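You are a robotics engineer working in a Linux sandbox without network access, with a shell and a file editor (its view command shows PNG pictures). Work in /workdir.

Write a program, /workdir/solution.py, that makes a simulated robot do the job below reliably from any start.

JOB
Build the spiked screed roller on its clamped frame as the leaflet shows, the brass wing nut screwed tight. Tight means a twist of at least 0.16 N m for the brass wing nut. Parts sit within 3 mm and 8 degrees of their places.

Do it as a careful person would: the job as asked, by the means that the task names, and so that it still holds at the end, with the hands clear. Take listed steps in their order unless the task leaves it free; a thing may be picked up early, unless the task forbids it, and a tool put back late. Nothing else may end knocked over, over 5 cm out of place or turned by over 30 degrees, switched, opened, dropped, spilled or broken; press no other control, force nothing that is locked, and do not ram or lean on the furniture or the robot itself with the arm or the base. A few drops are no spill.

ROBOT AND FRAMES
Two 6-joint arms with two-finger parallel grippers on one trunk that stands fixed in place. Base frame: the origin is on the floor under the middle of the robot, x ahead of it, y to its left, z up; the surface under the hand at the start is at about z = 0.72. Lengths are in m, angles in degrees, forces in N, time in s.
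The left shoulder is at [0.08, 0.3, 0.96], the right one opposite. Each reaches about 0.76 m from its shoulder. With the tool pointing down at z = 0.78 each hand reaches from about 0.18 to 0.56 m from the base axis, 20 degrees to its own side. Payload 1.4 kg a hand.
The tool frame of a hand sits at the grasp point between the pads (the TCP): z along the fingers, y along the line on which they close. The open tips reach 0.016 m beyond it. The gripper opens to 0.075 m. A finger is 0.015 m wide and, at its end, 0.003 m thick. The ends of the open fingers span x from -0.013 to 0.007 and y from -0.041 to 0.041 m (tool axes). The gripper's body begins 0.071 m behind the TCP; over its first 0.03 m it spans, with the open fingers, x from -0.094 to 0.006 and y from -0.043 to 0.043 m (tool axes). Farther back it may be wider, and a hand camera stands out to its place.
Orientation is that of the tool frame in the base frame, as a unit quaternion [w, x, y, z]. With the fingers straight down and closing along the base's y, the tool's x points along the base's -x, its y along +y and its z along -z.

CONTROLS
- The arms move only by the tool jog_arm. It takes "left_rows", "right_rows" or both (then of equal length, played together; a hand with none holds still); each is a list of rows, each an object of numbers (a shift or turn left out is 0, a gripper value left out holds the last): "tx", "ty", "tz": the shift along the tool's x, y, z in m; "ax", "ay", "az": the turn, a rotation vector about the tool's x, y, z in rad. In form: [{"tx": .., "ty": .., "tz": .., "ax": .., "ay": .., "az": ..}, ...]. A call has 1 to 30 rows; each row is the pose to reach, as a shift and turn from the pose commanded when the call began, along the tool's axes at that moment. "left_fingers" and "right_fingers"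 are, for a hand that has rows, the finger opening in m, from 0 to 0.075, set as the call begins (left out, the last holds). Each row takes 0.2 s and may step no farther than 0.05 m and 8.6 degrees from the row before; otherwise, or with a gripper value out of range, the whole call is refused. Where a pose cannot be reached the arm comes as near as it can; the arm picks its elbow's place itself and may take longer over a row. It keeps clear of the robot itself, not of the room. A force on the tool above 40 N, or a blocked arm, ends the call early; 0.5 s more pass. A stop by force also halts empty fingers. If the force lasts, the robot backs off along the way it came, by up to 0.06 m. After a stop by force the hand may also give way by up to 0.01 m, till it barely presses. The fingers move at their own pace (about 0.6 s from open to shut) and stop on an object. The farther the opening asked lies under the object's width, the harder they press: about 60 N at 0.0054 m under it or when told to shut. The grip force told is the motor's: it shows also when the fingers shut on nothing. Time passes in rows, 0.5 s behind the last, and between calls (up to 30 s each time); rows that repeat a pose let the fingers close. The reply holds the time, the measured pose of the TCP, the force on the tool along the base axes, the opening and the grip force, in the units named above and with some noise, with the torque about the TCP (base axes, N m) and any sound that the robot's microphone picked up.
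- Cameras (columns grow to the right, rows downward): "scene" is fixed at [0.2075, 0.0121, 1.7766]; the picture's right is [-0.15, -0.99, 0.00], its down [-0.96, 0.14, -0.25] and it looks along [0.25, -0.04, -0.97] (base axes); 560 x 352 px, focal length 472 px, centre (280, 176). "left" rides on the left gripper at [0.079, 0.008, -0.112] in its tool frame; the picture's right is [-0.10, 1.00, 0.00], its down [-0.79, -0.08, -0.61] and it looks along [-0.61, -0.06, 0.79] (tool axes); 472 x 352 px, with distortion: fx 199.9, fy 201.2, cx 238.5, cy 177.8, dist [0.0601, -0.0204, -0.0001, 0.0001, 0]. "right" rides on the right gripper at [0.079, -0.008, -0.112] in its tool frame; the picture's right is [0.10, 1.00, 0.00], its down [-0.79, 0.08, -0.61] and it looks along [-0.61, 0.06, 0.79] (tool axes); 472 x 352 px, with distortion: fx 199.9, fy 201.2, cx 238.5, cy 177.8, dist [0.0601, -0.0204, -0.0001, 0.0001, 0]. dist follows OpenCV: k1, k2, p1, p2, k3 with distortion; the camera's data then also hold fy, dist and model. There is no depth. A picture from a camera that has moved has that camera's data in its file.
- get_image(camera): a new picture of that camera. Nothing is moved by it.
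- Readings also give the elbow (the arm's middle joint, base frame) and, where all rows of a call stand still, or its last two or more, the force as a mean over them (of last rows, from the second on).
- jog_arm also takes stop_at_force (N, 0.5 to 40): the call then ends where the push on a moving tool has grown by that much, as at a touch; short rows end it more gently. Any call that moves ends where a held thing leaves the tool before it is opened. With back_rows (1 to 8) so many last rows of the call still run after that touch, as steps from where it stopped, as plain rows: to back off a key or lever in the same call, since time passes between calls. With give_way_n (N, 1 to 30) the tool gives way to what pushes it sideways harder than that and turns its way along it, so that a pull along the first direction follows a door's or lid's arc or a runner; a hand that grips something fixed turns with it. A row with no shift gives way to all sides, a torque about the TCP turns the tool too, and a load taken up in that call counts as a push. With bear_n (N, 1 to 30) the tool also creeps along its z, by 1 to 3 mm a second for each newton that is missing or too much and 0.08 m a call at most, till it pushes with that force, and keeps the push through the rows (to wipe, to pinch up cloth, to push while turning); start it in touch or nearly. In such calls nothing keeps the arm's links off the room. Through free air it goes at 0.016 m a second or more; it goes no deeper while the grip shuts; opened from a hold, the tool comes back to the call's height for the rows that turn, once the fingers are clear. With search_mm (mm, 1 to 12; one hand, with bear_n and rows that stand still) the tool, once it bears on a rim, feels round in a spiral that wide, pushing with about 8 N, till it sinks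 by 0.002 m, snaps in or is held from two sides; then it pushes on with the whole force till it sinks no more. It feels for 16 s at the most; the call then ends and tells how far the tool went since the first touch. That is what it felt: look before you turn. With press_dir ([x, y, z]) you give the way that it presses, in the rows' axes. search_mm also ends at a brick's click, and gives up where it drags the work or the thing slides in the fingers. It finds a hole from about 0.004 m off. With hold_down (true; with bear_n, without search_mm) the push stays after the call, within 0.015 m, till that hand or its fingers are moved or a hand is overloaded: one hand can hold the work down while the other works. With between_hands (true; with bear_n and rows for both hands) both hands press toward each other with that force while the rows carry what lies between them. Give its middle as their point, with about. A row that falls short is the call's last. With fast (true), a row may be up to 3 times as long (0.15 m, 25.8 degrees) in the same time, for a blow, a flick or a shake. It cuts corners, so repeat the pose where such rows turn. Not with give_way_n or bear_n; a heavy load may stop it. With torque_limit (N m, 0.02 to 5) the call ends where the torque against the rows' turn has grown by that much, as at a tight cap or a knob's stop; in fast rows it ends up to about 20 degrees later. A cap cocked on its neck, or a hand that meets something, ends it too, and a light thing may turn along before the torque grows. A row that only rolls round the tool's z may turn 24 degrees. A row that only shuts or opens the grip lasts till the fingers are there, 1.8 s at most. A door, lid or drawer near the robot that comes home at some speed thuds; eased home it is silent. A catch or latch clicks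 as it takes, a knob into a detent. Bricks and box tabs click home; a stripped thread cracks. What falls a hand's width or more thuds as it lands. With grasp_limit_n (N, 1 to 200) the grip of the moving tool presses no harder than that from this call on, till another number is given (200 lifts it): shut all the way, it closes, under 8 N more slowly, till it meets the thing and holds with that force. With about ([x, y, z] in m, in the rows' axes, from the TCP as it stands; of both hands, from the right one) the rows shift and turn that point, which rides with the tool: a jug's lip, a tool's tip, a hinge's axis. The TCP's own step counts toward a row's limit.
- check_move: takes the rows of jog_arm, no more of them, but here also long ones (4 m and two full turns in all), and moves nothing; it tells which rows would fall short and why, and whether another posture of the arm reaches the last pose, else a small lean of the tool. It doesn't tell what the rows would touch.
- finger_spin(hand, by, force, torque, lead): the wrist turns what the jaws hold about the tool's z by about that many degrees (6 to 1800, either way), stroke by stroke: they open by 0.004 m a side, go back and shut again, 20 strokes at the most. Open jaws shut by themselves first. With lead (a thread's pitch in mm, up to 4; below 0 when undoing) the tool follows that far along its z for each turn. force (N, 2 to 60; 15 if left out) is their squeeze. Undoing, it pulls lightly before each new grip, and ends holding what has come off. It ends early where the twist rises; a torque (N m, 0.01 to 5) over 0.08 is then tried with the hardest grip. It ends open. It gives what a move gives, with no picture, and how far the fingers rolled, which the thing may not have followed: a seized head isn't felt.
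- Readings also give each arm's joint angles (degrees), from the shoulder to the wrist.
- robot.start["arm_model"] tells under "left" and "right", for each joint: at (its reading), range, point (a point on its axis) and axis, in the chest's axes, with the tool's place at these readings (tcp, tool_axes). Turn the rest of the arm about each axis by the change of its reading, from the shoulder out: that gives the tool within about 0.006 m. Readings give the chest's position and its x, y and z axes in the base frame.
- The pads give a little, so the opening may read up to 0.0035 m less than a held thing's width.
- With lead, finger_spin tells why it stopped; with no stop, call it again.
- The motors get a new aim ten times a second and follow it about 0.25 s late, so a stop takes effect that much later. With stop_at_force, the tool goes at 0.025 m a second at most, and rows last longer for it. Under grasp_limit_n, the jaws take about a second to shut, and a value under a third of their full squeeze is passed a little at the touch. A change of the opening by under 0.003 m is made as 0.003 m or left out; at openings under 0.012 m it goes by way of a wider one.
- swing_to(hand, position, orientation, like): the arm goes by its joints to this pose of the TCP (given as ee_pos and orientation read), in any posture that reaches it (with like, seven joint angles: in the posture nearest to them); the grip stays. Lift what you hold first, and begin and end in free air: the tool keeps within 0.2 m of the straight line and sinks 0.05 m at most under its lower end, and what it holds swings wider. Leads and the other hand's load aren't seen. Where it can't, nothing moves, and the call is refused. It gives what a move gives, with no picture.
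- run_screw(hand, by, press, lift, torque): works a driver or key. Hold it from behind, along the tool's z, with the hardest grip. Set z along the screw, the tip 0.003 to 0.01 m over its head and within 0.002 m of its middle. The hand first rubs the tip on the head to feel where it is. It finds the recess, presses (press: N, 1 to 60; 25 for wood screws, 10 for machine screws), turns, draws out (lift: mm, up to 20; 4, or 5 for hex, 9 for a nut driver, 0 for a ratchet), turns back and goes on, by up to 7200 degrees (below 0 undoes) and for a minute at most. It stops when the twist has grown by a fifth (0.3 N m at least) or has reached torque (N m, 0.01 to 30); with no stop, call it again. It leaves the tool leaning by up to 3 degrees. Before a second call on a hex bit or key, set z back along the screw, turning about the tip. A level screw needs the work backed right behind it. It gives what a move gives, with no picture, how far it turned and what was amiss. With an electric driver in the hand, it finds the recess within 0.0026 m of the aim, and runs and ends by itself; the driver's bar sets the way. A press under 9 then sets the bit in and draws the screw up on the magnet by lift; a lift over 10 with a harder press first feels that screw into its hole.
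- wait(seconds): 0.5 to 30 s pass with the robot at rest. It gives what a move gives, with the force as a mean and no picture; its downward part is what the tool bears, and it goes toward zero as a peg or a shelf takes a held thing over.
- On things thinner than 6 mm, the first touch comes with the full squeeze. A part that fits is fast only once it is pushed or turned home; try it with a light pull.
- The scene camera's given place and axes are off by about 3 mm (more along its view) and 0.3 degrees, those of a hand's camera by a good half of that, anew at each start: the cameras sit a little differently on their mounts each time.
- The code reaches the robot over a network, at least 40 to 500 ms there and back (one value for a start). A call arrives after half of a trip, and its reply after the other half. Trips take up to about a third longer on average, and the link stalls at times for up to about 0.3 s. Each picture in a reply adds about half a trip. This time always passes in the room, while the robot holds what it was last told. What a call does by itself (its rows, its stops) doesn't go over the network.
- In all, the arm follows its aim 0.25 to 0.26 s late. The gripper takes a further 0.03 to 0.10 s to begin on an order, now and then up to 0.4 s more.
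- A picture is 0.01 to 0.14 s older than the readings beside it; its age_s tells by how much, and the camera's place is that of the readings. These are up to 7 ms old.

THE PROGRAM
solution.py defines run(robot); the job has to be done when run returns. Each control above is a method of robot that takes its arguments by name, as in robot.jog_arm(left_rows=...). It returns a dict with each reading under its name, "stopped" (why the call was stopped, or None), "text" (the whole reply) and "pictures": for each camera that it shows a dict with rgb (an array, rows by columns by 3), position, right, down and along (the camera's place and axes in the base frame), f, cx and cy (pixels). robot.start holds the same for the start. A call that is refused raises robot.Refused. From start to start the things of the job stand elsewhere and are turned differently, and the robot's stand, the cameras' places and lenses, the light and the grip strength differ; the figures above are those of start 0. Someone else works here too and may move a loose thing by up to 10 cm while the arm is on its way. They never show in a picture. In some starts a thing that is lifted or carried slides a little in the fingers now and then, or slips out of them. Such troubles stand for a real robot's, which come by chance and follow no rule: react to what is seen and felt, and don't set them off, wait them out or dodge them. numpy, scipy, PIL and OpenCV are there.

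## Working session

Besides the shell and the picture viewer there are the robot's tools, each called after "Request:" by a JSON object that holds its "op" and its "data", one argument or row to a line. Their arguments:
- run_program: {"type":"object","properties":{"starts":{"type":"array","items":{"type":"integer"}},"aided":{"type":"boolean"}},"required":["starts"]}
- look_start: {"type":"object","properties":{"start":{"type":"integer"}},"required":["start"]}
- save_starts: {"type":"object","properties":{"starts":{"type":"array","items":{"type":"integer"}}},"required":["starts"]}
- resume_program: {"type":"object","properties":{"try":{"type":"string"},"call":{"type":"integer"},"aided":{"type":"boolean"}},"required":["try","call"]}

Start 0 reads:
time_s: 0.0
left_ee_pos: [0.3999, 0.3011, 0.8833]
left_orientation: [0.004, 0.0, 1.0, 0.0]
left_ft_force: [0.2, 0.8, -0.2]
left_moment: [-0.01, -0.02, -0.01]
left_gripper_width: 0.0749
left_grasp_force: 0.0
left_joint angles: [-0.1, 27.0, 0.0, 93.1, 59.4, 90.0, -0.1]
left_elbow: [0.1999, 0.3001, 1.195]
right_ee_pos: [0.3984, -0.3007, 0.883]
right_orientation: [-0.001, -0.001, 1.0, -0.003]
right_ft_force: [-0.1, 0.0, 0.9]
right_moment: [-0.01, 0.03, 0.0]
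right_gripper_width: 0.0749
right_grasp_force: 0.1
right_joint angles: [0.0, 27.2, 0.0, 93.0, 59.9, 90.3, -0.1]
right_elbow: [0.2009, -0.2999, 1.195]
chest position: [-0.0002, -0.0001, 0.9599]
chest axes: [[1.0, 0.0, 0.0], [0.0, 1.0, 0.0], [0.0, 0.0, 1.0]]
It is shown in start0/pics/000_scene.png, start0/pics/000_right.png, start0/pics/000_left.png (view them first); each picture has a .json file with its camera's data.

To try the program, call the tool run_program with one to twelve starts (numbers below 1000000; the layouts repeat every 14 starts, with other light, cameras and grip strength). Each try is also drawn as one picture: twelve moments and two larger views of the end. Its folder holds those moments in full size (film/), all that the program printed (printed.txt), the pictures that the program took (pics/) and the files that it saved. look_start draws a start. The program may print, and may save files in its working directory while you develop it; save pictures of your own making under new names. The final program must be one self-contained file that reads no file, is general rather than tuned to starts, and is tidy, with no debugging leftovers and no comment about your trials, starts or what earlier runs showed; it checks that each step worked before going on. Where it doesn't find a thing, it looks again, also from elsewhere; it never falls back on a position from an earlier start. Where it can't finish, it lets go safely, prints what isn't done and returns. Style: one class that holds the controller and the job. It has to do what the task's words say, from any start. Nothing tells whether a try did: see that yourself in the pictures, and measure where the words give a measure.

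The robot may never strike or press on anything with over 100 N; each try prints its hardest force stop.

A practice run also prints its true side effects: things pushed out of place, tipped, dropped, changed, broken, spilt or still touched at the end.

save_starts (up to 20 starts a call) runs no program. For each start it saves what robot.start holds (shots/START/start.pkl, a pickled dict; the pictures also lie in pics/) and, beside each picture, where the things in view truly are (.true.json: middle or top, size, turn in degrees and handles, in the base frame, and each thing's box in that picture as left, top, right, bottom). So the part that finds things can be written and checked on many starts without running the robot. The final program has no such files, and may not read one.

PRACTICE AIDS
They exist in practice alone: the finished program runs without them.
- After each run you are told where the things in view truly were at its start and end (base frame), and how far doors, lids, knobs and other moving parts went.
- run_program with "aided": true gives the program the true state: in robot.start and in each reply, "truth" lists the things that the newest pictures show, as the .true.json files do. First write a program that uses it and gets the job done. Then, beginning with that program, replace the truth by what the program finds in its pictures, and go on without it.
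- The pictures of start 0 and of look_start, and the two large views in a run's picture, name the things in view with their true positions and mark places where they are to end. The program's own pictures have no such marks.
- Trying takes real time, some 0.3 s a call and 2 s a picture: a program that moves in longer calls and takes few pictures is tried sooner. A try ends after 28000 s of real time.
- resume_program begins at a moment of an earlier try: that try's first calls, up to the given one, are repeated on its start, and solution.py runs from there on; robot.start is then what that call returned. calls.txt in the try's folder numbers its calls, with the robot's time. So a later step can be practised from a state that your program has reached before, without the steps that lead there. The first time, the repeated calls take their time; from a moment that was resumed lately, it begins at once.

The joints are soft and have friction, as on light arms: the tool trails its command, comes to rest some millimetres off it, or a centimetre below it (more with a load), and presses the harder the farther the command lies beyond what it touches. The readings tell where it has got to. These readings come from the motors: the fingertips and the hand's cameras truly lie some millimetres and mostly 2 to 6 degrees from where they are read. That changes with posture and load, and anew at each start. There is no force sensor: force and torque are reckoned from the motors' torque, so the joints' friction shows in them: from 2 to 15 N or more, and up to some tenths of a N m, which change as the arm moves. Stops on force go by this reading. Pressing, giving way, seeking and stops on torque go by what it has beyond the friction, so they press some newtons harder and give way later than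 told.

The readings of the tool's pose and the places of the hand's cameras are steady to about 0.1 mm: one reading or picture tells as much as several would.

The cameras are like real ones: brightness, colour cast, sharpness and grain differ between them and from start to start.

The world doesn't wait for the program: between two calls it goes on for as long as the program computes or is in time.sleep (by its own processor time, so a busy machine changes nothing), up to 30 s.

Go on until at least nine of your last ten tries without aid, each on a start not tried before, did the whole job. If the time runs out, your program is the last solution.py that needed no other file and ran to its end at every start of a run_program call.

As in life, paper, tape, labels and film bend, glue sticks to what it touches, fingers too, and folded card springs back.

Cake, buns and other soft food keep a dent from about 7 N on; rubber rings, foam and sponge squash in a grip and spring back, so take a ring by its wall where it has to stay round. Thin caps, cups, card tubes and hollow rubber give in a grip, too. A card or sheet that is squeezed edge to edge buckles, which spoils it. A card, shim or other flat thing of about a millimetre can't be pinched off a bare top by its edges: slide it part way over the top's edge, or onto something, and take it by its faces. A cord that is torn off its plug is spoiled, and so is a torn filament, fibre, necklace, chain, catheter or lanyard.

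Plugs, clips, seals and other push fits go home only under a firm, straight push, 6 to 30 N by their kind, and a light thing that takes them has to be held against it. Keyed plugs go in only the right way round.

```bash
cd /workdir; ls -laR . | head -50; cat start0/pics/*.json; nproc; free -g; python3 -V
```

```text
.:
total 16
drwxr-xr-x  4 agent agent 4096 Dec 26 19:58 .
drwxr-xr-x 22 root  root  4096 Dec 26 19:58 ..
drwxr-xr-x  2 agent agent 4096 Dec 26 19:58 pics
drwxr-xr-x  3 agent agent 4096 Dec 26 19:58 start0

./pics:
total 8
drwxr-xr-x 2 agent agent 4096 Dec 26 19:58 .
drwxr-xr-x 4 agent agent 4096 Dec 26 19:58 ..

./start0:
total 12
drwxr-xr-x 3 agent agent 4096 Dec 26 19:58 .
drwxr-xr-x 4 agent agent 4096 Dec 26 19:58 ..
drwxr-xr-x 2 agent agent 4096 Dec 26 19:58 pics

./start0/pics:
total 792
drwxr-xr-x 2 agent agent   4096 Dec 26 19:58 .
drwxr-xr-x 3 agent agent   4096 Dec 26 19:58 ..
-rw-r--r-- 1 agent agent    278 Jan  1  1970 000_left.json
-rw-r--r-- 1 agent agent 242458 Jan  1  1970 000_left.png
-rw-r--r-- 1 agent agent    276 Jan  1  1970 000_right.json
-rw-r--r-- 1 agent agent 257984 Jan  1  1970 000_right.png
-rw-r--r-- 1 agent agent    198 Jan  1  1970 000_scene.json
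-rw-r--r-- 1 agent agent 283867 Jan  1  1970 000_scene.png
{"position": [0.3196, 0.3083, 0.9946], "right": [0.0966, 0.9953, 0.0018], "down": [0.7824, -0.0771, 0.6179], "along": [0.6151, -0.0583, -0.7863], "f": 199.9, "cx": 238.5, "cy": 177.8, "fy": 201.2, "dist": [0.0601, -0.0204, -0.0001, 0.0001, 0], "model": "radial", "age_s": 0.042}{"position": [0.3204, -0.3079, 0.996], "right": [-0.0999, 0.995, -0.0044], "down": [0.7877, 0.0818, 0.6106], "along": [0.6079, 0.0576, -0.792], "f": 199.9, "cx": 238.5, "cy": 177.8, "fy": 201.2, "dist": [0.0601, -0.0204, -0.0001, 0.0001, 0], "model": "radial", "age_s": 0.031}{"position": [0.2075, 0.0121, 1.7766], "right": [-0.1457, -0.9893, 0.0], "down": [-0.9566, 0.1409, -0.2549], "along": [0.2522, -0.0371, -0.967], "f": 472.1, "cx": 280.0, "cy": 176.0, "age_s": 0.024}2
               total        used        free      shared  buff/cache   available
Mem:               3           0           3           0           0           3
Swap:              0           0           0
Python 3.13.15
```

View /workdir/start0/pics/000_scene.png

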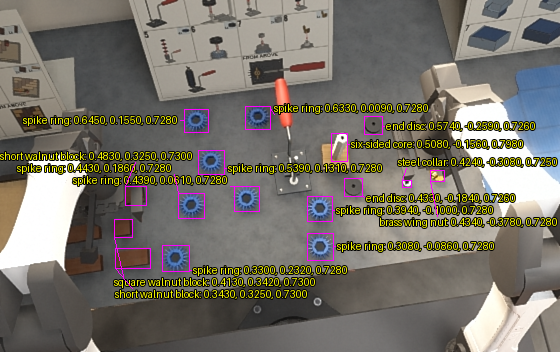

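View /workdir/start0/pics/000_right.png

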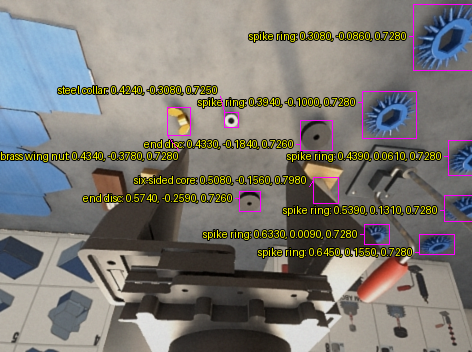

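View /workdir/start0/pics/000_left.png

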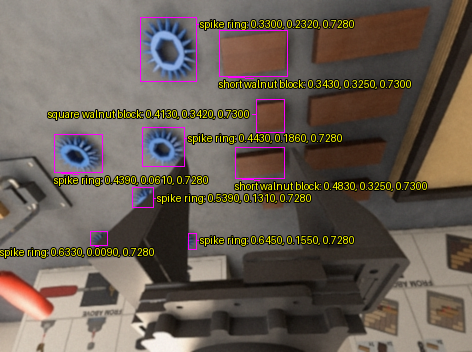

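Request:
{"op": "save_starts", "data": {
  "starts": [0,1,2,3,4,5,6,7,8,9,10,11,12,13]
}}

```text
shots/0: start.pkl, pics/000_scene.true.json, pics/000_right.true.json, pics/000_left.true.json
shots/1: start.pkl, pics/000_scene.true.json, pics/000_right.true.json, pics/000_left.true.json
shots/2: start.pkl, pics/000_scene.true.json, pics/000_right.true.json, pics/000_left.true.json
shots/3: start.pkl, pics/000_scene.true.json, pics/000_right.true.json, pics/000_left.true.json
shots/4: start.pkl, pics/000_scene.true.json, pics/000_right.true.json, pics/000_left.true.json
shots/5: start.pkl, pics/000_scene.true.json, pics/000_right.true.json, pics/000_left.true.json
shots/6: start.pkl, pics/000_scene.true.json, pics/000_right.true.json, pics/000_left.true.json
shots/7: start.pkl, pics/000_scene.true.json, pics/000_right.true.json, pics/000_left.true.json
shots/8: start.pkl, pics/000_scene.true.json, pics/000_right.true.json, pics/000_left.true.json
shots/9: start.pkl, pics/000_scene.true.json, pics/000_right.true.json, pics/000_left.true.json
shots/10: start.pkl, pics/000_scene.true.json, pics/000_right.true.json, pics/000_left.true.json
shots/11: start.pkl, pics/000_scene.true.json, pics/000_right.true.json, pics/000_left.true.json
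shots/12: start.pkl, pics/000_scene.true.json, pics/000_right.true.json, pics/000_left.true.json
shots/13: start.pkl, pics/000_scene.true.json, pics/000_right.true.json, pics/000_left.true.json
```

```bash
cd /workdir; ls shots/0 shots/0/pics; cat shots/0/pics/000_scene.true.json; python3 -c "
import pickle
d=pickle.load(open('shots/0/start.pkl','rb'))
for k,v in d.items():
    if k!='pictures': print(k,':',v)
print({k:{a:(b if a!='rgb' else b.shape) for a,b in v.items()} for k,v in d['pictures'].items()})
"; pip list 2>/dev/null
```

```text
shots/0:
pics
start.pkl

shots/0/pics:
000_left.json
000_left.png
000_left.true.json
000_right.json
000_right.png
000_right.true.json
000_scene.json
000_scene.png
000_scene.true.json
{"time_s": 0.0, "things": [{"name": "six-sided core", "centre": [0.508, -0.156, 0.798], "size": [0.02, 0.023, 0.128], "yaw": -96.0, "tilt": 0, "foot_top_z": [0.734, 0.862], "box": [331, 133, 347, 161]}, {"name": "spike ring", "centre": [0.308, -0.086, 0.728], "size": [0.058, 0.057, 0.016], "yaw": 174.0, "tilt": 0, "foot_top_z": [0.72, 0.736], "box": [307, 233, 333, 260]}, {"name": "spike ring", "centre": [0.394, -0.1, 0.728], "size": [0.058, 0.057, 0.016], "yaw": -7.0, "tilt": 0, "foot_top_z": [0.72, 0.736], "box": [307, 196, 332, 221]}, {"name": "spike ring", "centre": [0.439, 0.061, 0.728], "size": [0.058, 0.057, 0.016], "yaw": -27.0, "tilt": 0, "foot_top_z": [0.72, 0.736], "box": [234, 186, 259, 211]}, {"name": "spike ring", "centre": [0.443, 0.186, 0.728], "size": [0.058, 0.057, 0.016], "yaw": -119.0, "tilt": 0, "foot_top_z": [0.72, 0.736], "box": [178, 193, 204, 218]}, {"name": "spike ring", "centre": [0.33, 0.232, 0.728], "size": [0.058, 0.057, 0.016], "yaw": 45.0, "tilt": 0, "foot_top_z": [0.72, 0.736], "box": [162, 245, 189, 271]}, {"name": "spike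 ring", "centre": [0.539, 0.131, 0.728], "size": [0.058, 0.057, 0.016], "yaw": -2.0, "tilt": 0, "foot_top_z": [0.72, 0.736], "box": [198, 150, 224, 174]}, {"name": "spike ring", "centre": [0.633, 0.009, 0.728], "size": [0.058, 0.057, 0.016], "yaw": 121.0, "tilt": 0, "foot_top_z": [0.72, 0.736], "box": [245, 106, 270, 129]}, {"name": "spike ring", "centre": [0.645, 0.155, 0.728], "size": [0.058, 0.057, 0.016], "yaw": -83.0, "tilt": 0, "foot_top_z": [0.72, 0.736], "box": [184, 109, 208, 132]}, {"name": "end disc", "centre": [0.574, -0.259, 0.726], "size": [0.04, 0.04, 0.012], "yaw": 6.0, "tilt": 0, "foot_top_z": [0.72, 0.732], "box": [364, 116, 382, 134]}, {"name": "end disc", "centre": [0.433, -0.184, 0.726], "size": [0.04, 0.04, 0.012], "yaw": 179.0, "tilt": 0, "foot_top_z": [0.72, 0.732], "box": [344, 178, 362, 196]}, {"name": "steel collar", "centre": [0.424, -0.308, 0.725], "size": [0.018, 0.018, 0.01], "yaw": -45.0, "tilt": 0, "foot_top_z": [0.72, 0.73], "box": [402, 180, 411, 187]}, {"name": "brass wing nut", "centre": [0.434, -0.378, 0.728], "size": [0.04, 0.016, 0.021], "yaw": 26.0, "tilt": 90, "foot_top_z": [0.72, 0.736], "box": [430, 170, 444, 181]}, {"name": "square walnut block", "centre": [0.413, 0.342, 0.73], "size": [0.035, 0.035, 0.02], "yaw": -91.0, "tilt": 0, "foot_top_z": [0.72, 0.74], "box": [114, 219, 132, 237]}, {"name": "short walnut block", "centre": [0.343, 0.325, 0.73], "size": [0.07, 0.035, 0.02], "yaw": -91.0, "tilt": 0, "foot_top_z": [0.72, 0.74], "box": [115, 248, 150, 268]}, {"name": "short walnut block", "centre": [0.483, 0.325, 0.73], "size": [0.07, 0.035, 0.02], "yaw": -89.0, "tilt": 0, "foot_top_z": [0.72, 0.74], "box": [125, 186, 146, 205]}]}stopped : None
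text : time_s: 0.0
left_ee_pos: [0.3999, 0.3011, 0.8833]
left_orientation: [0.004, 0.0, 1.0, 0.0]
left_ft_force: [0.2, 0.8, -0.2]
left_moment: [-0.01, -0.02, -0.01]
left_gripper_width: 0.0749
left_grasp_force: 0.0
left_joint angles: [-0.1, 27.0, 0.0, 93.1, 59.4, 90.0, -0.1]
left_elbow: [0.1999, 0.3001, 1.195]
right_ee_pos: [0.3984, -0.3007, 0.883]
right_orientation: [-0.001, -0.001, 1.0, -0.003]
right_ft_force: [-0.1, 0.0, 0.9]
right_moment: [-0.01, 0.03, 0.0]
right_gripper_width: 0.0749
right_grasp_force: 0.1
right_joint angles: [0.0, 27.2, 0.0, 93.0, 59.9, 90.3, -0.1]
right_elbow: [0.2009, -0.2999, 1.195]
chest position: [-0.0002, -0.0001, 0.9599]
chest axes: [[1.0, 0.0, 0.0], [0.0, 1.0, 0.0], [0.0, 0.0, 1.0]]
time_s : 0.0
left_ee_pos : [0.3999, 0.3011, 0.8833]
left_orientation : [0.004, 0.0, 1.0, 0.0]
left_ft_force : [0.2, 0.8, -0.2]
left_moment : [-0.01, -0.02, -0.01]
left_gripper_width : 0.0749
left_grasp_force : 0.0
left_joint angles : [-0.1, 27.0, 0.0, 93.1, 59.4, 90.0, -0.1]
left_elbow : [0.1999, 0.3001, 1.195]
right_ee_pos : [0.3984, -0.3007, 0.883]
right_orientation : [-0.001, -0.001, 1.0, -0.003]
right_ft_force : [-0.1, 0.0, 0.9]
right_moment : [-0.01, 0.03, 0.0]
right_gripper_width : 0.0749
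right_grasp_force : 0.1
right_joint angles : [0.0, 27.2, 0.0, 93.0, 59.9, 90.3, -0.1]
right_elbow : [0.2009, -0.2999, 1.195]
chest position : [-0.0002, -0.0001, 0.9599]
chest axes : [[1.0, 0.0, 0.0], [0.0, 1.0, 0.0], [0.0, 0.0, 1.0]]
arm_model : {'left': {'at': [-0.14, 27.01, 0.0, 93.14, 59.41, 90.03, -0.1], 'range': [[-148.0, 173.0], [-88.0, 118.0], [0.0, 0.0], [2.0, 175.0], [-88.0, 88.0], [2.0, 178.0], [-118.0, 118.0]], 'point': [[0.06, 0.3, -0.0409], [0.08, 0.3, 0.0], [0.08, 0.3, 0.0], [0.1999, 0.3003, 0.2352], [0.4419, 0.3009, 0.164], [0.482, 0.301, 0.0903], [0.4427, 0.3009, 0.0547]], 'axis': [[0.0, 0.0, -1.0], [-0.0024, 1.0, 0.0], [0.0, 0.0, 0.0], [-0.0024, 1.0, 0.0], [-0.0024, 1.0, 0.0], [1.0, 0.0024, 0.0077], [-0.0077, -0.0006, 1.0]], 'slides': [False, False, False, False, False, False, False], 'tcp': [0.3998, 0.301, -0.0766], 'tool_axes': [[-1.0, -0.0006, -0.0077], [-0.0006, 1.0, 0.0006], [0.0077, 0.0006, -1.0]]}, 'right': {'at': [0.03, 27.17, 0.0, 93.04, 59.87, 90.3, -0.1], 'range': [[-148.0, 173.0], [-88.0, 118.0], [0.0, 0.0], [2.0, 175.0], [-88.0, 88.0], [2.0, 178.0], [-118.0, 118.0]], 'point': [[0.06, -0.3, -0.0409], [0.08, -0.3, 0.0], [0.08, -0.3, 0.0], [0.2006, -0.2999, 0.2349], [0.4425, -0.2997, 0.1634], [0.4819, -0.2997, 0.0894], [0.4423, -0.3, 0.0541]], 'axis': [[0.0, 0.0, 1.0], [-0.0006, 1.0, 0.0], [0.0, 0.0, 0.0], [-0.0006, 1.0, 0.0], [-0.0006, 1.0, 0.0], [-1.0, -0.0006, 0.0013], [-0.0013, -0.0052, -1.0]], 'slides': [False, False, False, False, False, False, False], 'tcp': [0.3982, -0.3007, -0.0768], 'tool_axes': [[-1.0, -0.0024, 0.0013], [-0.0024, 1.0, -0.0052], [-0.0013, -0.0052, -1.0]]}}
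{'scene': {'position': array([0.2075, 0.0121, 1.7766]), 'right': array([-0.1457, -0.9893,  0.    ]), 'down': array([-0.9566,  0.1409, -0.2549]), 'along': array([ 0.2522, -0.0371, -0.967 ]), 'f': 472.1, 'cx': 280.0, 'cy': 176.0, 'age_s': 0.024, 'rgb': (352, 560, 3)}, 'right': {'position': array([ 0.3204, -0.3079,  0.996 ]), 'right': array([-0.0999,  0.995 , -0.0044]), 'down': array([0.7877, 0.0818, 0.6106]), 'along': array([ 0.6079,  0.0576, -0.792 ]), 'f': 199.9, 'cx': 238.5, 'cy': 177.8, 'fy': 201.2, 'dist': array([ 0.0601, -0.0204, -0.0001,  0.0001,  0.    ]), 'model': 'radial', 'age_s': 0.031, 'rgb': (352, 472, 3)}, 'left': {'position': array([0.3196, 0.3083, 0.9946]), 'right': array([0.0966, 0.9953, 0.0018]), 'down': array([ 0.7824, -0.0771,  0.6179]), 'along': array([ 0.6151, -0.0583, -0.7863]), 'f': 199.9, 'cx': 238.5, 'cy': 177.8, 'fy': 201.2, 'dist': array([ 0.0601, -0.0204, -0.0001,  0.0001,  0.    ]), 'model': 'radial', 'age_s': 0.042, 'rgb': (352, 472, 3)}}
```

```bash
cd /workdir; mkdir -p v; python3 -c "
import cv2,numpy as np
im=cv2.imread('shots/0/pics/000_scene.png')
cv2.imwrite('v/a.png',cv2.resize(im,None,fx=3,fy=3,interpolation=cv2.INTER_CUBIC))
ims=[cv2.imread(f'shots/{i}/pics/000_scene.png') for i in range(14)]+[np.zeros_like(im)]
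cv2.imwrite('v/b.png',np.vstack([np.hstack(ims[r*3:r*3+3]) for r in range(5)]))
"
```

```text
(no output)
```

View /workdir/v/a.png

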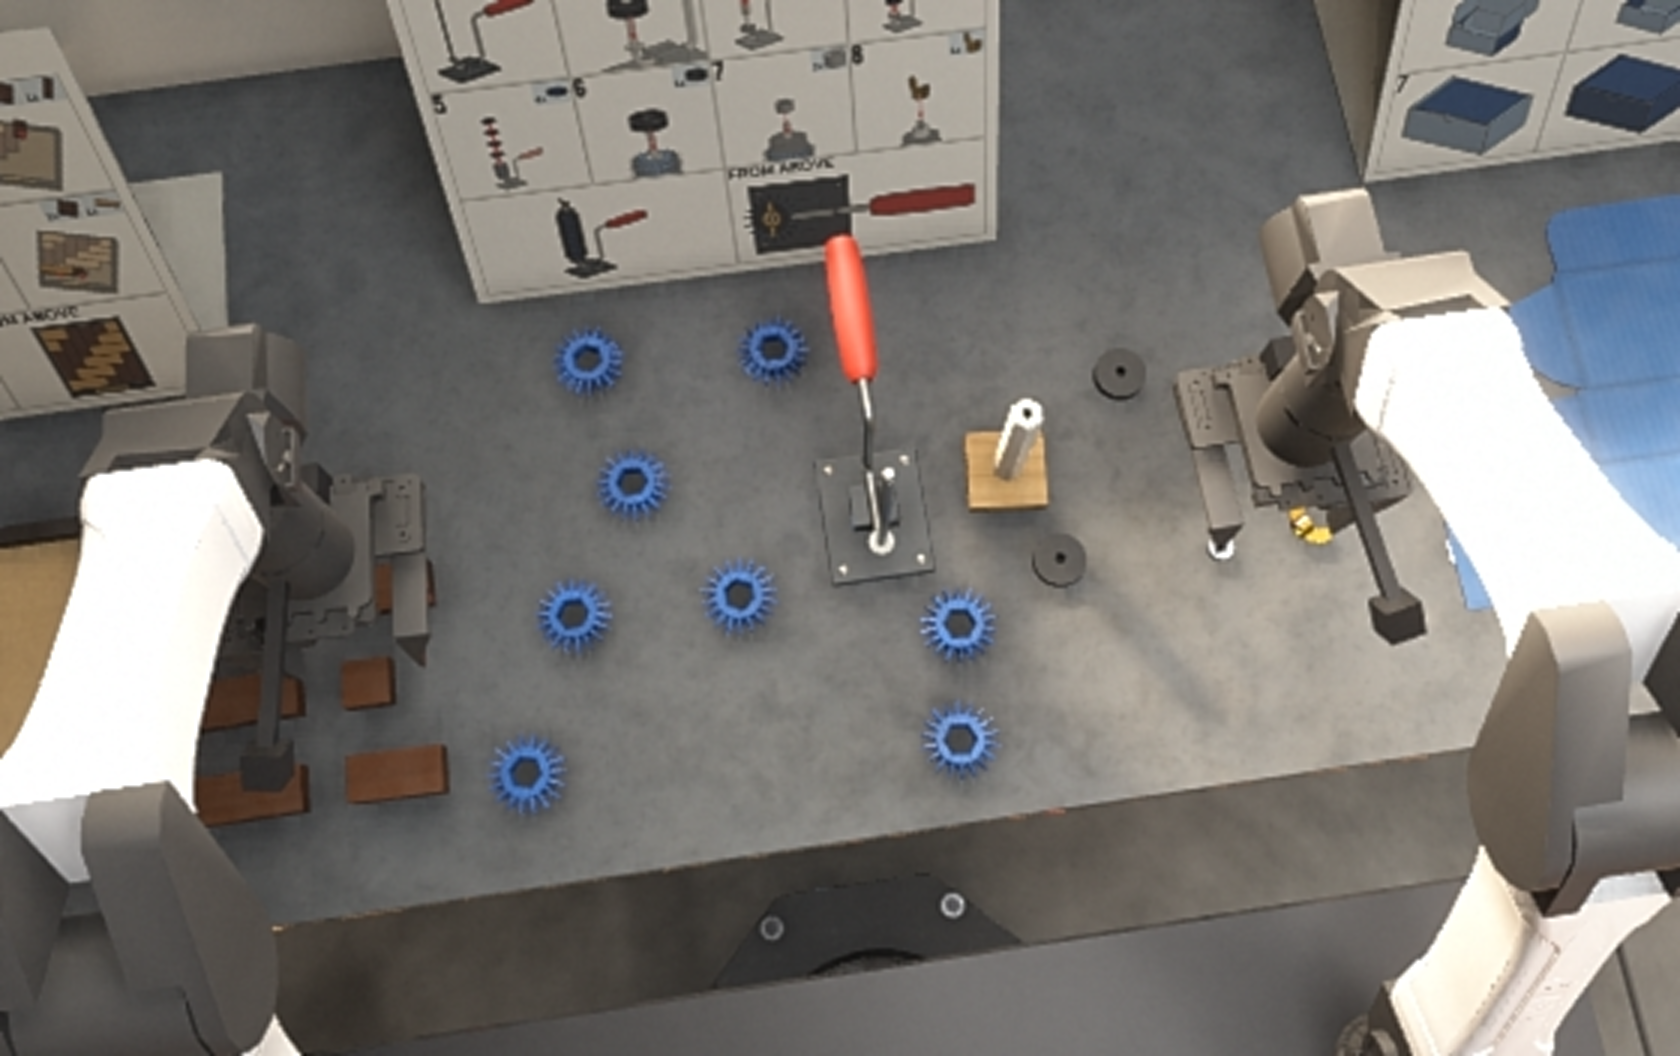

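View /workdir/v/b.png

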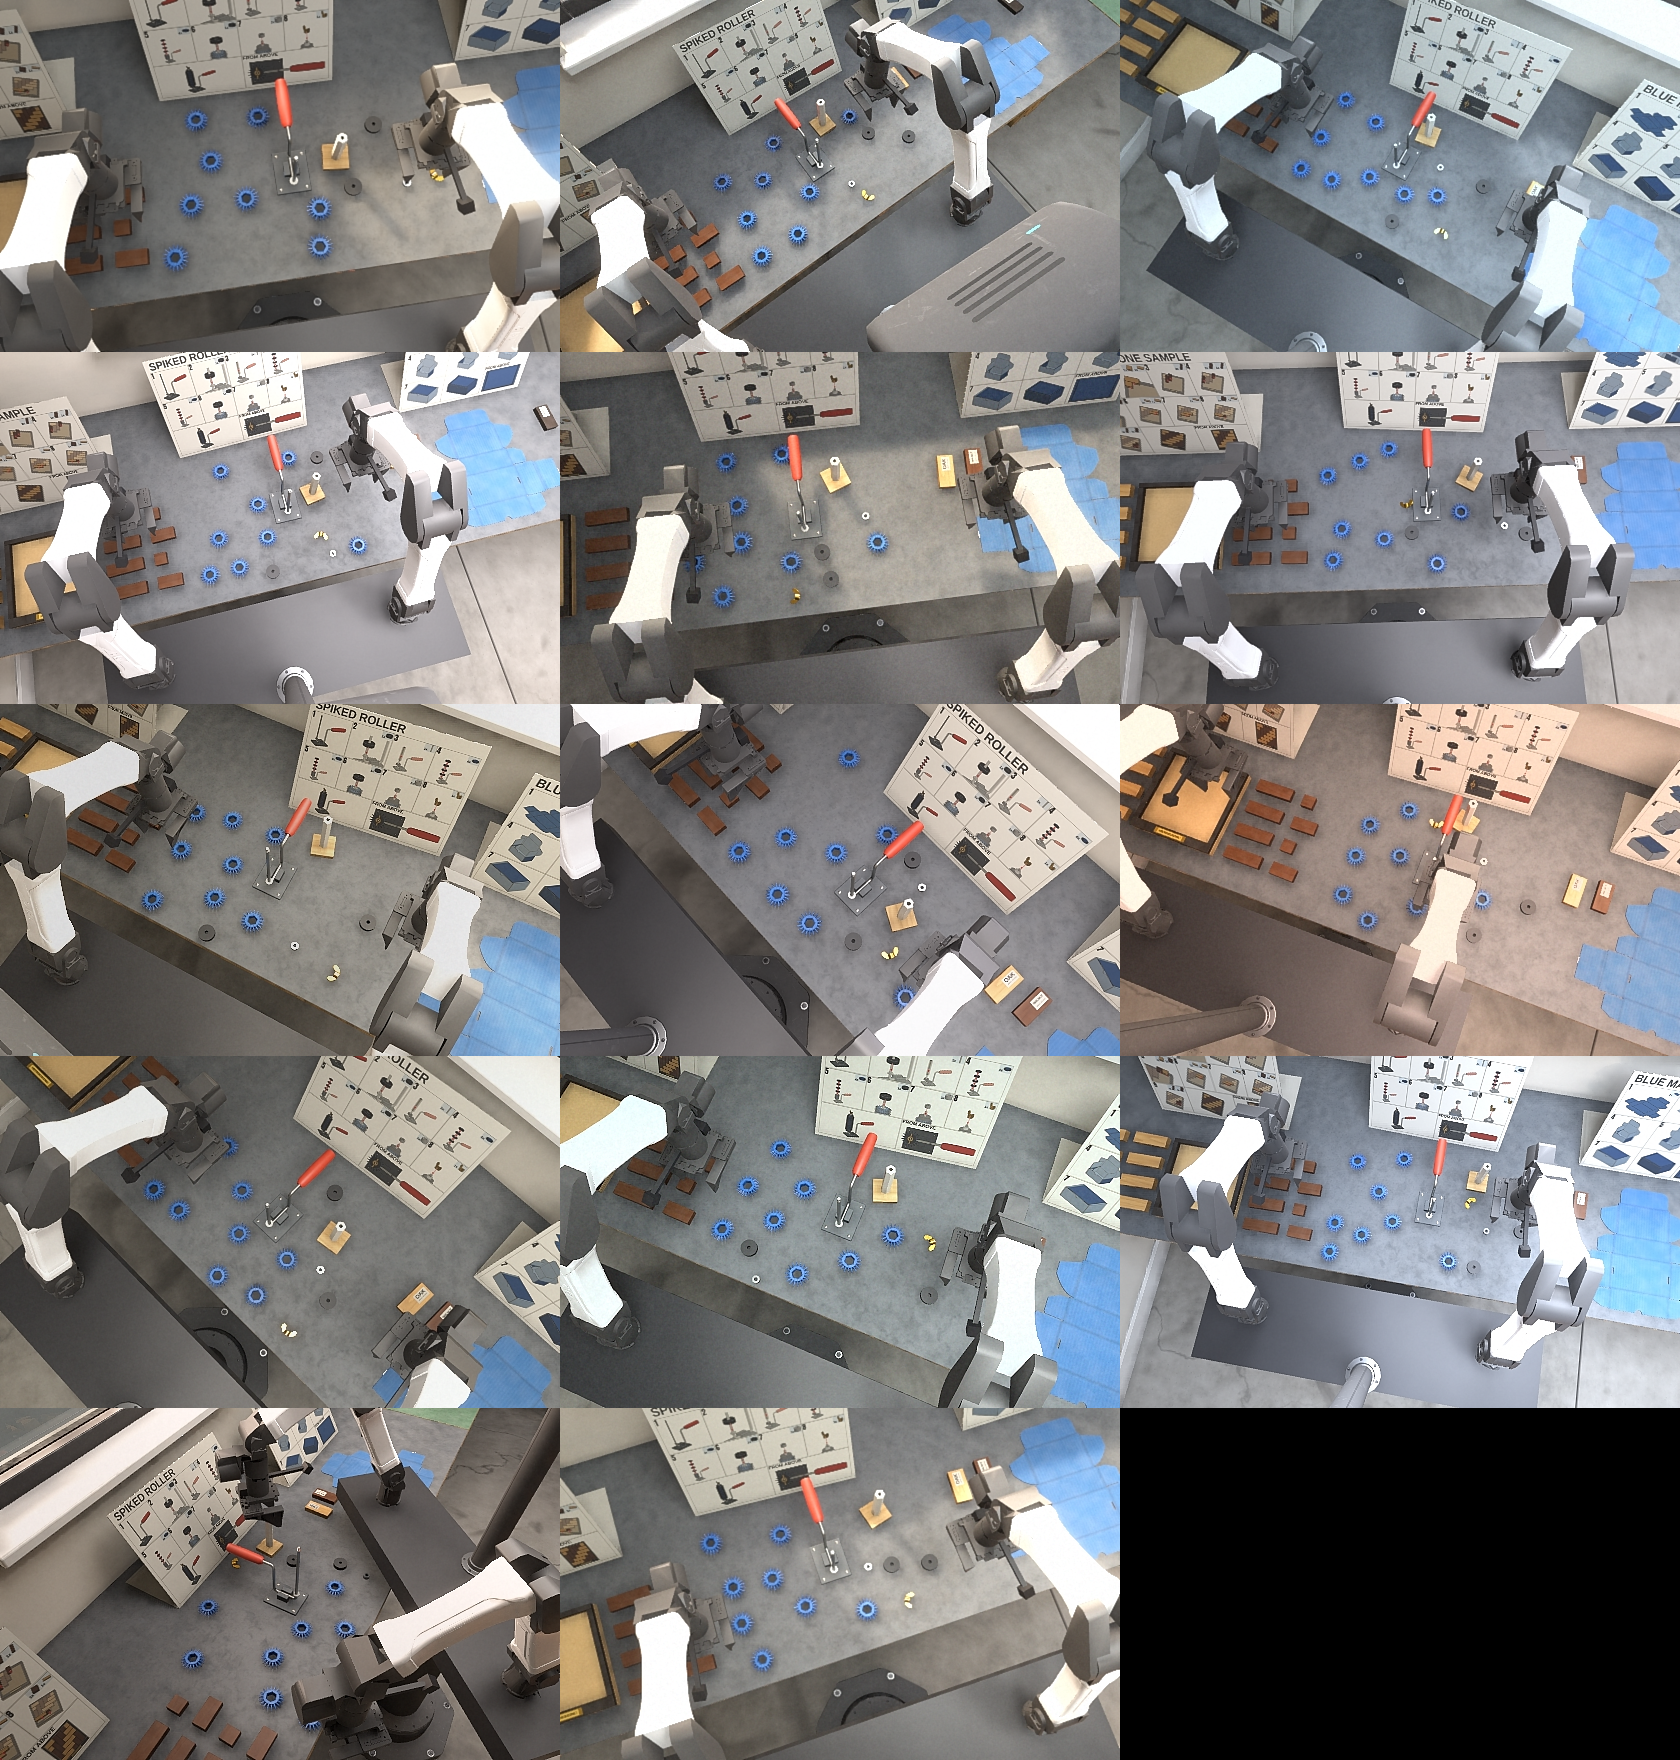

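```bash
cd /workdir; python3 -c "
import pickle,json
for i in range(14):
    d=pickle.load(open(f'shots/{i}/start.pkl','rb'))
    p=d['pictures']['scene']
    print(i,'cam',p['position'],p['along'],p['f'],'L',d['left_ee_pos'],'R',d['right_ee_pos'],d['chest position'], d['pictures']['left']['f'])
    seen={}
    for c in ['scene','left','right']:
        for t in json.load(open(f'shots/{i}/pics/000_{c}.true.json'))['things']:
            if 'walnut' in t['name'] or 'oak' in t['name']: continue
            seen[(t['name'],tuple(t['centre']))]=t
    print('  ', '; '.join(f\"{k[0][:9]} {k[1][0]:.3f},{k[1][1]:.3f},{k[1][2]:.3f}\"+(f\" y{t['yaw']} t{t['tilt']}\" if 'ring' not in k[0] and 'disc' not in k[0] and 'collar' not in k[0] else '') for k,t in sorted(seen.items())))
"
```

```text
0 cam [0.2075 0.0121 1.7766] [ 0.2522 -0.0371 -0.967 ] 472.1 L [0.3999, 0.3011, 0.8833] R [0.3984, -0.3007, 0.883] [-0.0002, -0.0001, 0.9599] 199.9
   brass win 0.434,-0.378,0.728 y26.0 t90; end disc 0.433,-0.184,0.726; end disc 0.574,-0.259,0.726; six-sided 0.508,-0.156,0.798 y-96.0 t0; spike rin 0.308,-0.086,0.728; spike rin 0.330,0.232,0.728; spike rin 0.394,-0.100,0.728; spike rin 0.439,0.061,0.728; spike rin 0.443,0.186,0.728; spike rin 0.539,0.131,0.728; spike rin 0.633,0.009,0.728; spike rin 0.645,0.155,0.728; steel col 0.424,-0.308,0.725
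1 cam [0.0599 0.0846 1.7727] [ 0.2741 -0.1963 -0.9415] 376.9 L [0.3967, 0.3016, 0.8833] R [0.3981, -0.3018, 0.8831] [0.0001, 0.0001, 0.96] 199.9
   brass win 0.261,-0.163,0.728 y22.0 t90; end disc 0.338,-0.380,0.726; end disc 0.420,-0.287,0.726; six-sided 0.526,-0.189,0.798 y-88.0 t0; spike rin 0.286,0.062,0.728; spike rin 0.293,0.177,0.728; spike rin 0.368,-0.032,0.728; spike rin 0.405,0.155,0.728; spike rin 0.478,0.058,0.728; spike rin 0.498,-0.273,0.728; spike rin 0.542,0.157,0.728; spike rin 0.560,-0.032,0.728; steel col 0.318,-0.147,0.725
2 cam [ 0.2026 -0.1054  1.8137] [ 0.2189  0.12   -0.9683] 390.6 L [0.3975, 0.2996, 0.8832] R [0.3984, -0.3018, 0.8832] [0.0, -0.0, 0.96] 199.9Traceback (most recent call last):
  File "<string>", line 12, in <module>
    print('  ', '; '.join(f"{k[0][:9]} {k[1][0]:.3f},{k[1][1]:.3f},{k[1][2]:.3f}"+(f" y{t['yaw']} t{t['tilt']}" if 'ring' not in k[0] and 'disc' not in k[0] and 'collar' not in k[0] else '') for k,t in sorted(seen.items())))
                ~~~~~~~~~^^^^^^^^^^^^^^^^^^^^^^^^^^^^^^^^^^^^^^^^^^^^^^^^^^^^^^^^^^^^^^^^^^^^^^^^^^^^^^^^^^^^^^^^^^^^^^^^^^^^^^^^^^^^^^^^^^^^^^^^^^^^^^^^^^^^^^^^^^^^^^^^^^^^^^^^^^^^^^^^^^^^^^^^^^^^^^^^^^^^^^^^^^^^^^^^^^^^^^
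  File "<string>", line 12, in <genexpr>
    print('  ', '; '.join(f"{k[0][:9]} {k[1][0]:.3f},{k[1][1]:.3f},{k[1][2]:.3f}"+(f" y{t['yaw']} t{t['tilt']}" if 'ring' not in k[0] and 'disc' not in k[0] and 'collar' not in k[0] else '') for k,t in sorted(seen.items())))
                                                                                        ~^^^^^^^
KeyError: 'yaw'
```

Request:
{"op": "look_start", "data": {
  "start": 12
}}

```text
time_s: 0.0
left_ee_pos: [0.3977, 0.2994, 0.8849]
left_orientation: [-0.001, 0.002, 1.0, 0.002]
left_ft_force: [0.1, 0.1, -0.5]
left_moment: [-0.01, -0.02, 0.01]
left_gripper_width: 0.0749
left_grasp_force: 0.1
left_joint angles: [0.2, 27.0, 0.0, 92.9, 60.2, 90.2, -0.1]
left_elbow: [0.1999, 0.299, 1.1949]
right_ee_pos: [0.3985, -0.3002, 0.8848]
right_orientation: [0.001, 0.0, 1.0, 0.001]
right_ft_force: [-0.3, -0.4, -0.5]
right_moment: [0.01, 0.0, 0.01]
right_gripper_width: 0.0749
right_grasp_force: 0.0
right_joint angles: [-0.1, 27.0, 0.0, 92.9, 60.1, 89.9, -0.1]
right_elbow: [0.2001, -0.3, 1.1953]
chest position: [0.0, -0.0001, 0.9598]
chest axes: [[1.0, 0.0, 0.0], [0.0, 1.0, 0.0], [0.0, 0.0, 1.0]]
pictures: runs/002_start12/pics/000_scene.png, runs/002_start12/pics/000_right.png, runs/002_start12/pics/000_left.png
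```

```bash
cd /workdir; python3 -c "
import pickle,json
for i in range(14):
    d=pickle.load(open(f'shots/{i}/start.pkl','rb'))
    p=d['pictures']['scene']
    print(i,'cam',p['position'],p['along'],p['f'])
    seen={}
    for c in ['scene','left','right']:
        for t in json.load(open(f'shots/{i}/pics/000_{c}.true.json'))['things']:
            if 'walnut' in t['name'] or 'oak' in t['name']: continue
            seen[(t['name'],tuple(t.get('centre',t.get('top',(0,0,0)))))]=t
    print('  ', '; '.join(f\"{k[0][:5]} {k[1][0]:.3f},{k[1][1]:.3f}\"+(f\" z{k[1][2]} y{t.get('yaw')} t{t.get('tilt')}\" if 'ring' not in k[0] and 'disc' not in k[0] and 'collar' not in k[0] else '') for k,t in sorted(seen.items())))
    for t in seen.values():
        if 'yaw' not in t: print(t)
"
```

```text
0 cam [0.2075 0.0121 1.7766] [ 0.2522 -0.0371 -0.967 ] 472.1
   brass 0.434,-0.378 z0.728 y26.0 t90; end d 0.433,-0.184; end d 0.574,-0.259; six-s 0.508,-0.156 z0.798 y-96.0 t0; spike 0.308,-0.086; spike 0.330,0.232; spike 0.394,-0.100; spike 0.439,0.061; spike 0.443,0.186; spike 0.539,0.131; spike 0.633,0.009; spike 0.645,0.155; steel 0.424,-0.308
1 cam [0.0599 0.0846 1.7727] [ 0.2741 -0.1963 -0.9415] 376.9
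   brass 0.261,-0.163 z0.728 y22.0 t90; end d 0.338,-0.380; end d 0.420,-0.287; six-s 0.526,-0.189 z0.798 y-88.0 t0; spike 0.286,0.062; spike 0.293,0.177; spike 0.368,-0.032; spike 0.405,0.155; spike 0.478,0.058; spike 0.498,-0.273; spike 0.542,0.157; spike 0.560,-0.032; steel 0.318,-0.147
2 cam [ 0.2026 -0.1054  1.8137] [ 0.2189  0.12   -0.9683] 390.6
   blue  0.396,-0.414 z0.721 yNone tNone; brass 0.356,-0.148 z0.728 y-90.0 t90; end d 0.318,-0.013; end d 0.530,-0.191; six-s 0.591,0.018 z0.798 y-83.0 t0; spike 0.326,0.290; spike 0.340,0.196; spike 0.398,0.105; spike 0.402,-0.006; spike 0.434,0.290; spike 0.442,-0.090; spike 0.552,0.172; spike 0.573,0.288; steel 0.521,-0.059
{'name': 'blue mailer left inner wall', 'centre': [0.396, -0.414, 0.721], 'handles': [[0.396, -0.392, 0.721]], 'moves': 'turns', 'axis': [1.0, 0.0, 0.0], 'pivot': [0.396, -0.444, 0.721], 'now': -0.0, 'shut_open': [90.0, 0.0], 'box': [113, 39, 178, 128]}
3 cam [0.0974 0.003  1.7966] [ 0.2463 -0.0603 -0.9673] 369.3
   brass 0.320,-0.180 z0.728 y-111.0 t90; end d 0.250,-0.016; end d 0.569,-0.236; six-s 0.457,-0.191 z0.798 y-79.0 t0; spike 0.265,-0.279; spike 0.284,0.075; spike 0.284,0.163; spike 0.353,-0.025; spike 0.383,0.116; spike 0.460,-0.020; spike 0.587,-0.148; spike 0.593,0.069
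4 cam [0.2513 0.0379 1.8151] [ 0.1845 -0.0227 -0.9826] 436.5
   blue  0.396,-0.364 z0.721 yNone tNone; blue  0.396,-0.431 z0.721 yNone tNone; blue  0.396,-0.397 z0.721 yNone tNone; brass 0.298,0.144 z0.728 y163.0 t90; end d 0.329,0.052; end d 0.399,0.066; six-s 0.585,0.010 z0.798 y-70.0 t0; spike 0.319,0.319; spike 0.383,0.145; spike 0.406,-0.075; spike 0.412,0.384; spike 0.447,0.264; spike 0.543,0.266; spike 0.662,0.286; spike 0.665,0.140; steel 0.477,-0.055
{'name': 'blue mailer left inner wall', 'centre': [0.396, -0.364, 0.721], 'handles': [[0.396, -0.342, 0.721]], 'moves': 'turns', 'axis': [1.0, 0.0, 0.0], 'pivot': [0.396, -0.394, 0.721], 'now': -0.0, 'shut_open': [90.0, 0.0], 'box': [169, 44, 222, 130]}
{'name': 'blue mailer left wall top', 'centre': [0.396, -0.397, 0.721], 'moves': 'turns', 'axis': [1.0, 0.0, 0.0], 'pivot': [0.396, -0.401, 0.721], 'now': -0.0, 'shut_open': [90.0, 0.0], 'box': [164, 43, 177, 126]}
{'name': 'blue mailer left outer wall', 'centre': [0.396, -0.431, 0.721], 'moves': 'turns', 'axis': [1.0, 0.0, 0.0], 'pivot': [0.396, -0.462, 0.721], 'now': -0.0, 'shut_open': [90.0, 0.0], 'box': [107, 30, 174, 129]}
5 cam [ 0.1929 -0.0102  1.789 ] [ 0.2076 -0.0052 -0.9782] 382.5
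   brass 0.490,-0.042 z0.728 y98.0 t90; end d 0.393,-0.379; end d 0.405,-0.054; six-s 0.561,-0.228 z0.798 y-121.0 t0; spike 0.314,-0.121; spike 0.332,0.168; spike 0.388,0.024; spike 0.421,0.144; spike 0.460,-0.196; spike 0.582,0.185; spike 0.625,0.092; spike 0.660,0.005; steel 0.417,-0.319
6 cam [ 0.0734 -0.1821  1.8034] [ 0.3528  0.1814 -0.918 ] 460.9
   blue  0.396,-0.414 z0.721 yNone tNone; brass 0.332,-0.188 z0.728 y176.0 t90; end d 0.280,0.128; end d 0.484,-0.209; six-s 0.624,-0.022 z0.798 y-72.0 t0; spike 0.291,0.292; spike 0.357,0.044; spike 0.367,0.156; spike 0.443,0.303; spike 0.468,0.161; spike 0.557,0.327; spike 0.582,0.228; spike 0.594,0.104; steel 0.349,-0.076
{'name': 'blue mailer left inner wall', 'centre': [0.396, -0.414, 0.721], 'handles': [[0.396, -0.392, 0.721]], 'moves': 'turns', 'axis': [1.0, 0.0, 0.0], 'pivot': [0.396, -0.444, 0.721], 'now': -0.0, 'shut_open': [90.0, 0.0], 'box': [108, 39, 175, 127]}
7 cam [ 0.2629 -0.2235  1.8208] [ 0.1877  0.1975 -0.9622] 479.2
   brass 0.433,-0.204 z0.728 y157.0 t90; end d 0.391,-0.126; end d 0.630,-0.082; six-s 0.512,-0.160 z0.798 y-119.0 t0; spike 0.337,0.075; spike 0.341,0.219; spike 0.347,-0.027; spike 0.388,-0.295; spike 0.446,0.169; spike 0.509,0.056; spike 0.630,0.005; spike 0.707,0.219; steel 0.597,-0.145
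8 cam [ 0.1319 -0.2725  1.8201] [ 0.2257  0.0832 -0.9706] 417.0
   brass 0.570,-0.215 z0.728 y96.0 t90; end d 0.312,-0.410; end d 0.433,-0.522; six-s 0.599,-0.290 z0.798 y-104.0 t0; spike 0.251,-0.136; spike 0.292,-0.049; spike 0.329,-0.244; spike 0.404,-0.040; spike 0.409,-0.400; spike 0.445,-0.153; spike 0.501,-0.043; spike 0.580,-0.131; steel 0.512,-0.373
9 cam [ 0.309  -0.0801  1.8022] [ 0.1441  0.1394 -0.9797] 446.7
   blue  0.396,-0.364 z0.721 yNone tNone; blue  0.396,-0.431 z0.721 yNone tNone; blue  0.396,-0.397 z0.721 yNone tNone; brass 0.308,-0.107 z0.728 y99.0 t90; end d 0.425,-0.126; end d 0.633,0.042; six-s 0.546,-0.033 z0.798 y-83.0 t0; spike 0.284,0.105; spike 0.314,0.005; spike 0.324,0.372; spike 0.331,0.289; spike 0.392,0.140; spike 0.428,0.012; spike 0.475,0.212; spike 0.532,0.322; steel 0.466,-0.063
{'name': 'blue mailer left inner wall', 'centre': [0.396, -0.364, 0.721], 'handles': [[0.396, -0.342, 0.721]], 'moves': 'turns', 'axis': [1.0, 0.0, 0.0], 'pivot': [0.396, -0.394, 0.721], 'now': -0.0, 'shut_open': [90.0, 0.0], 'box': [160, 35, 216, 125]}
{'name': 'blue mailer left wall top', 'centre': [0.396, -0.397, 0.721], 'moves': 'turns', 'axis': [1.0, 0.0, 0.0], 'pivot': [0.396, -0.401, 0.721], 'now': -0.0, 'shut_open': [90.0, 0.0], 'box': [155, 34, 170, 122]}
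{'name': 'blue mailer left outer wall', 'centre': [0.396, -0.431, 0.721], 'moves': 'turns', 'axis': [1.0, 0.0, 0.0], 'pivot': [0.396, -0.462, 0.721], 'now': -0.0, 'shut_open': [90.0, 0.0], 'box': [94, 20, 166, 124]}
10 cam [ 0.1833 -0.1173  1.7719] [ 0.2468  0.1028 -0.9636] 447.7
   brass 0.507,-0.217 z0.728 y-139.0 t90; end d 0.329,0.180; end d 0.386,-0.257; six-s 0.589,-0.070 z0.798 y-69.0 t0; spike 0.314,0.047; spike 0.346,0.259; spike 0.391,-0.055; spike 0.414,0.153; spike 0.471,0.251; spike 0.489,-0.128; spike 0.518,0.117; spike 0.594,0.217; steel 0.266,0.132
11 cam [ 0.1515 -0.0618  1.7985] [ 0.1873  0.034  -0.9817] 360.4
   brass 0.478,-0.218 z0.728 y-35.0 t90; end d 0.283,-0.258; end d 0.415,-0.383; six-s 0.548,-0.232 z0.798 y-91.0 t0; spike 0.253,0.174; spike 0.287,-0.181; spike 0.320,0.090; spike 0.343,0.177; spike 0.376,0.006; spike 0.462,0.064; spike 0.548,0.148; spike 0.581,0.006; steel 0.398,-0.280
12 cam [0.6266 0.5305 1.6168] [-0.1782 -0.6174 -0.7662] 412.3
   brass 0.522,-0.294 z0.728 y-92.0 t90; end d 0.227,-0.209; end d 0.356,-0.260; peg b 0.409,-0.333 z0.74 y-142.0 t0; rolle 0.620,-0.393 z0.853 y-135.0 t0; six-s 0.409,-0.333 z0.798 y-142.0 t0; spike 0.276,-0.126; spike 0.301,0.010; spike 0.408,-0.021; spike 0.460,0.207; spike 0.501,0.037; spike 0.532,0.138; spike 0.626,-0.156; spike 0.689,-0.011; steel 0.172,-0.146
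13 cam [0.2917 0.0513 1.8439] [ 0.1574 -0.0526 -0.9861] 456.9
   brass 0.383,-0.153 z0.728 y-30.0 t90; end d 0.456,-0.233; end d 0.481,-0.142; six-s 0.619,-0.147 z0.798 y-76.0 t0; spike 0.359,0.230; spike 0.394,-0.047; spike 0.449,0.093; spike 0.458,0.253; spike 0.540,0.150; spike 0.550,0.247; spike 0.641,0.098; spike 0.675,0.269; steel 0.494,-0.085
```

View /workdir/runs/002_start12/pics/000_scene.png

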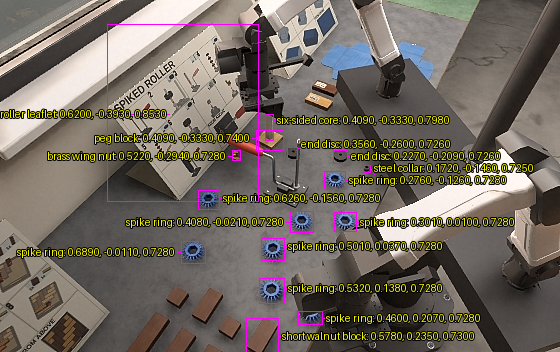

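```bash
cd /workdir; python3 -c "
import cv2,numpy as np,json
a=cv2.imread('shots/12/pics/000_scene.png')[20:230,100:400]
b=cv2.imread('shots/7/pics/000_scene.png')[0:210,260:560]
cv2.imwrite('v/a.png',np.vstack([cv2.resize(x,None,fx=4,fy=4,interpolation=cv2.INTER_CUBIC) for x in (a,b)]))
for t in json.load(open('shots/12/pics/000_scene.true.json'))['things']:
    if 'peg' in t['name'] or 'leaf' in t['name'] or 'nut' in t['name'][-4:]: print(t)
names=set()
import glob
for f in glob.glob('shots/*/pics/*.true.json'):
    for t in json.load(open(f))['things']: names.add(t['name'])
print(names)
"
```

```text
{'name': 'brass wing nut', 'centre': [0.522, -0.294, 0.728], 'size': [0.04, 0.016, 0.021], 'yaw': -92.0, 'tilt': 90, 'foot_top_z': [0.72, 0.736], 'box': [232, 150, 240, 160]}
{'name': 'peg block', 'centre': [0.409, -0.333, 0.74], 'size': [0.06, 0.06, 0.04], 'yaw': -142.0, 'tilt': 0, 'foot_top_z': [0.72, 0.76], 'box': [256, 130, 283, 150]}
{'name': 'roller leaflet', 'centre': [0.62, -0.393, 0.853], 'size': [0.42, 0.193, 0.265], 'yaw': -135.0, 'tilt': 0, 'foot_top_z': [0.72, 0.985], 'box': [107, 24, 258, 201]}
{'peg block', 'blue mailer left wall top', 'spike ring', 'long walnut block', 'six-sided core', 'blue mailer left inner wall', 'end disc', 'steel collar', 'brass wing nut', 'blue mailer left outer wall', 'roller leaflet', 'short walnut block', 'square walnut block'}
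```

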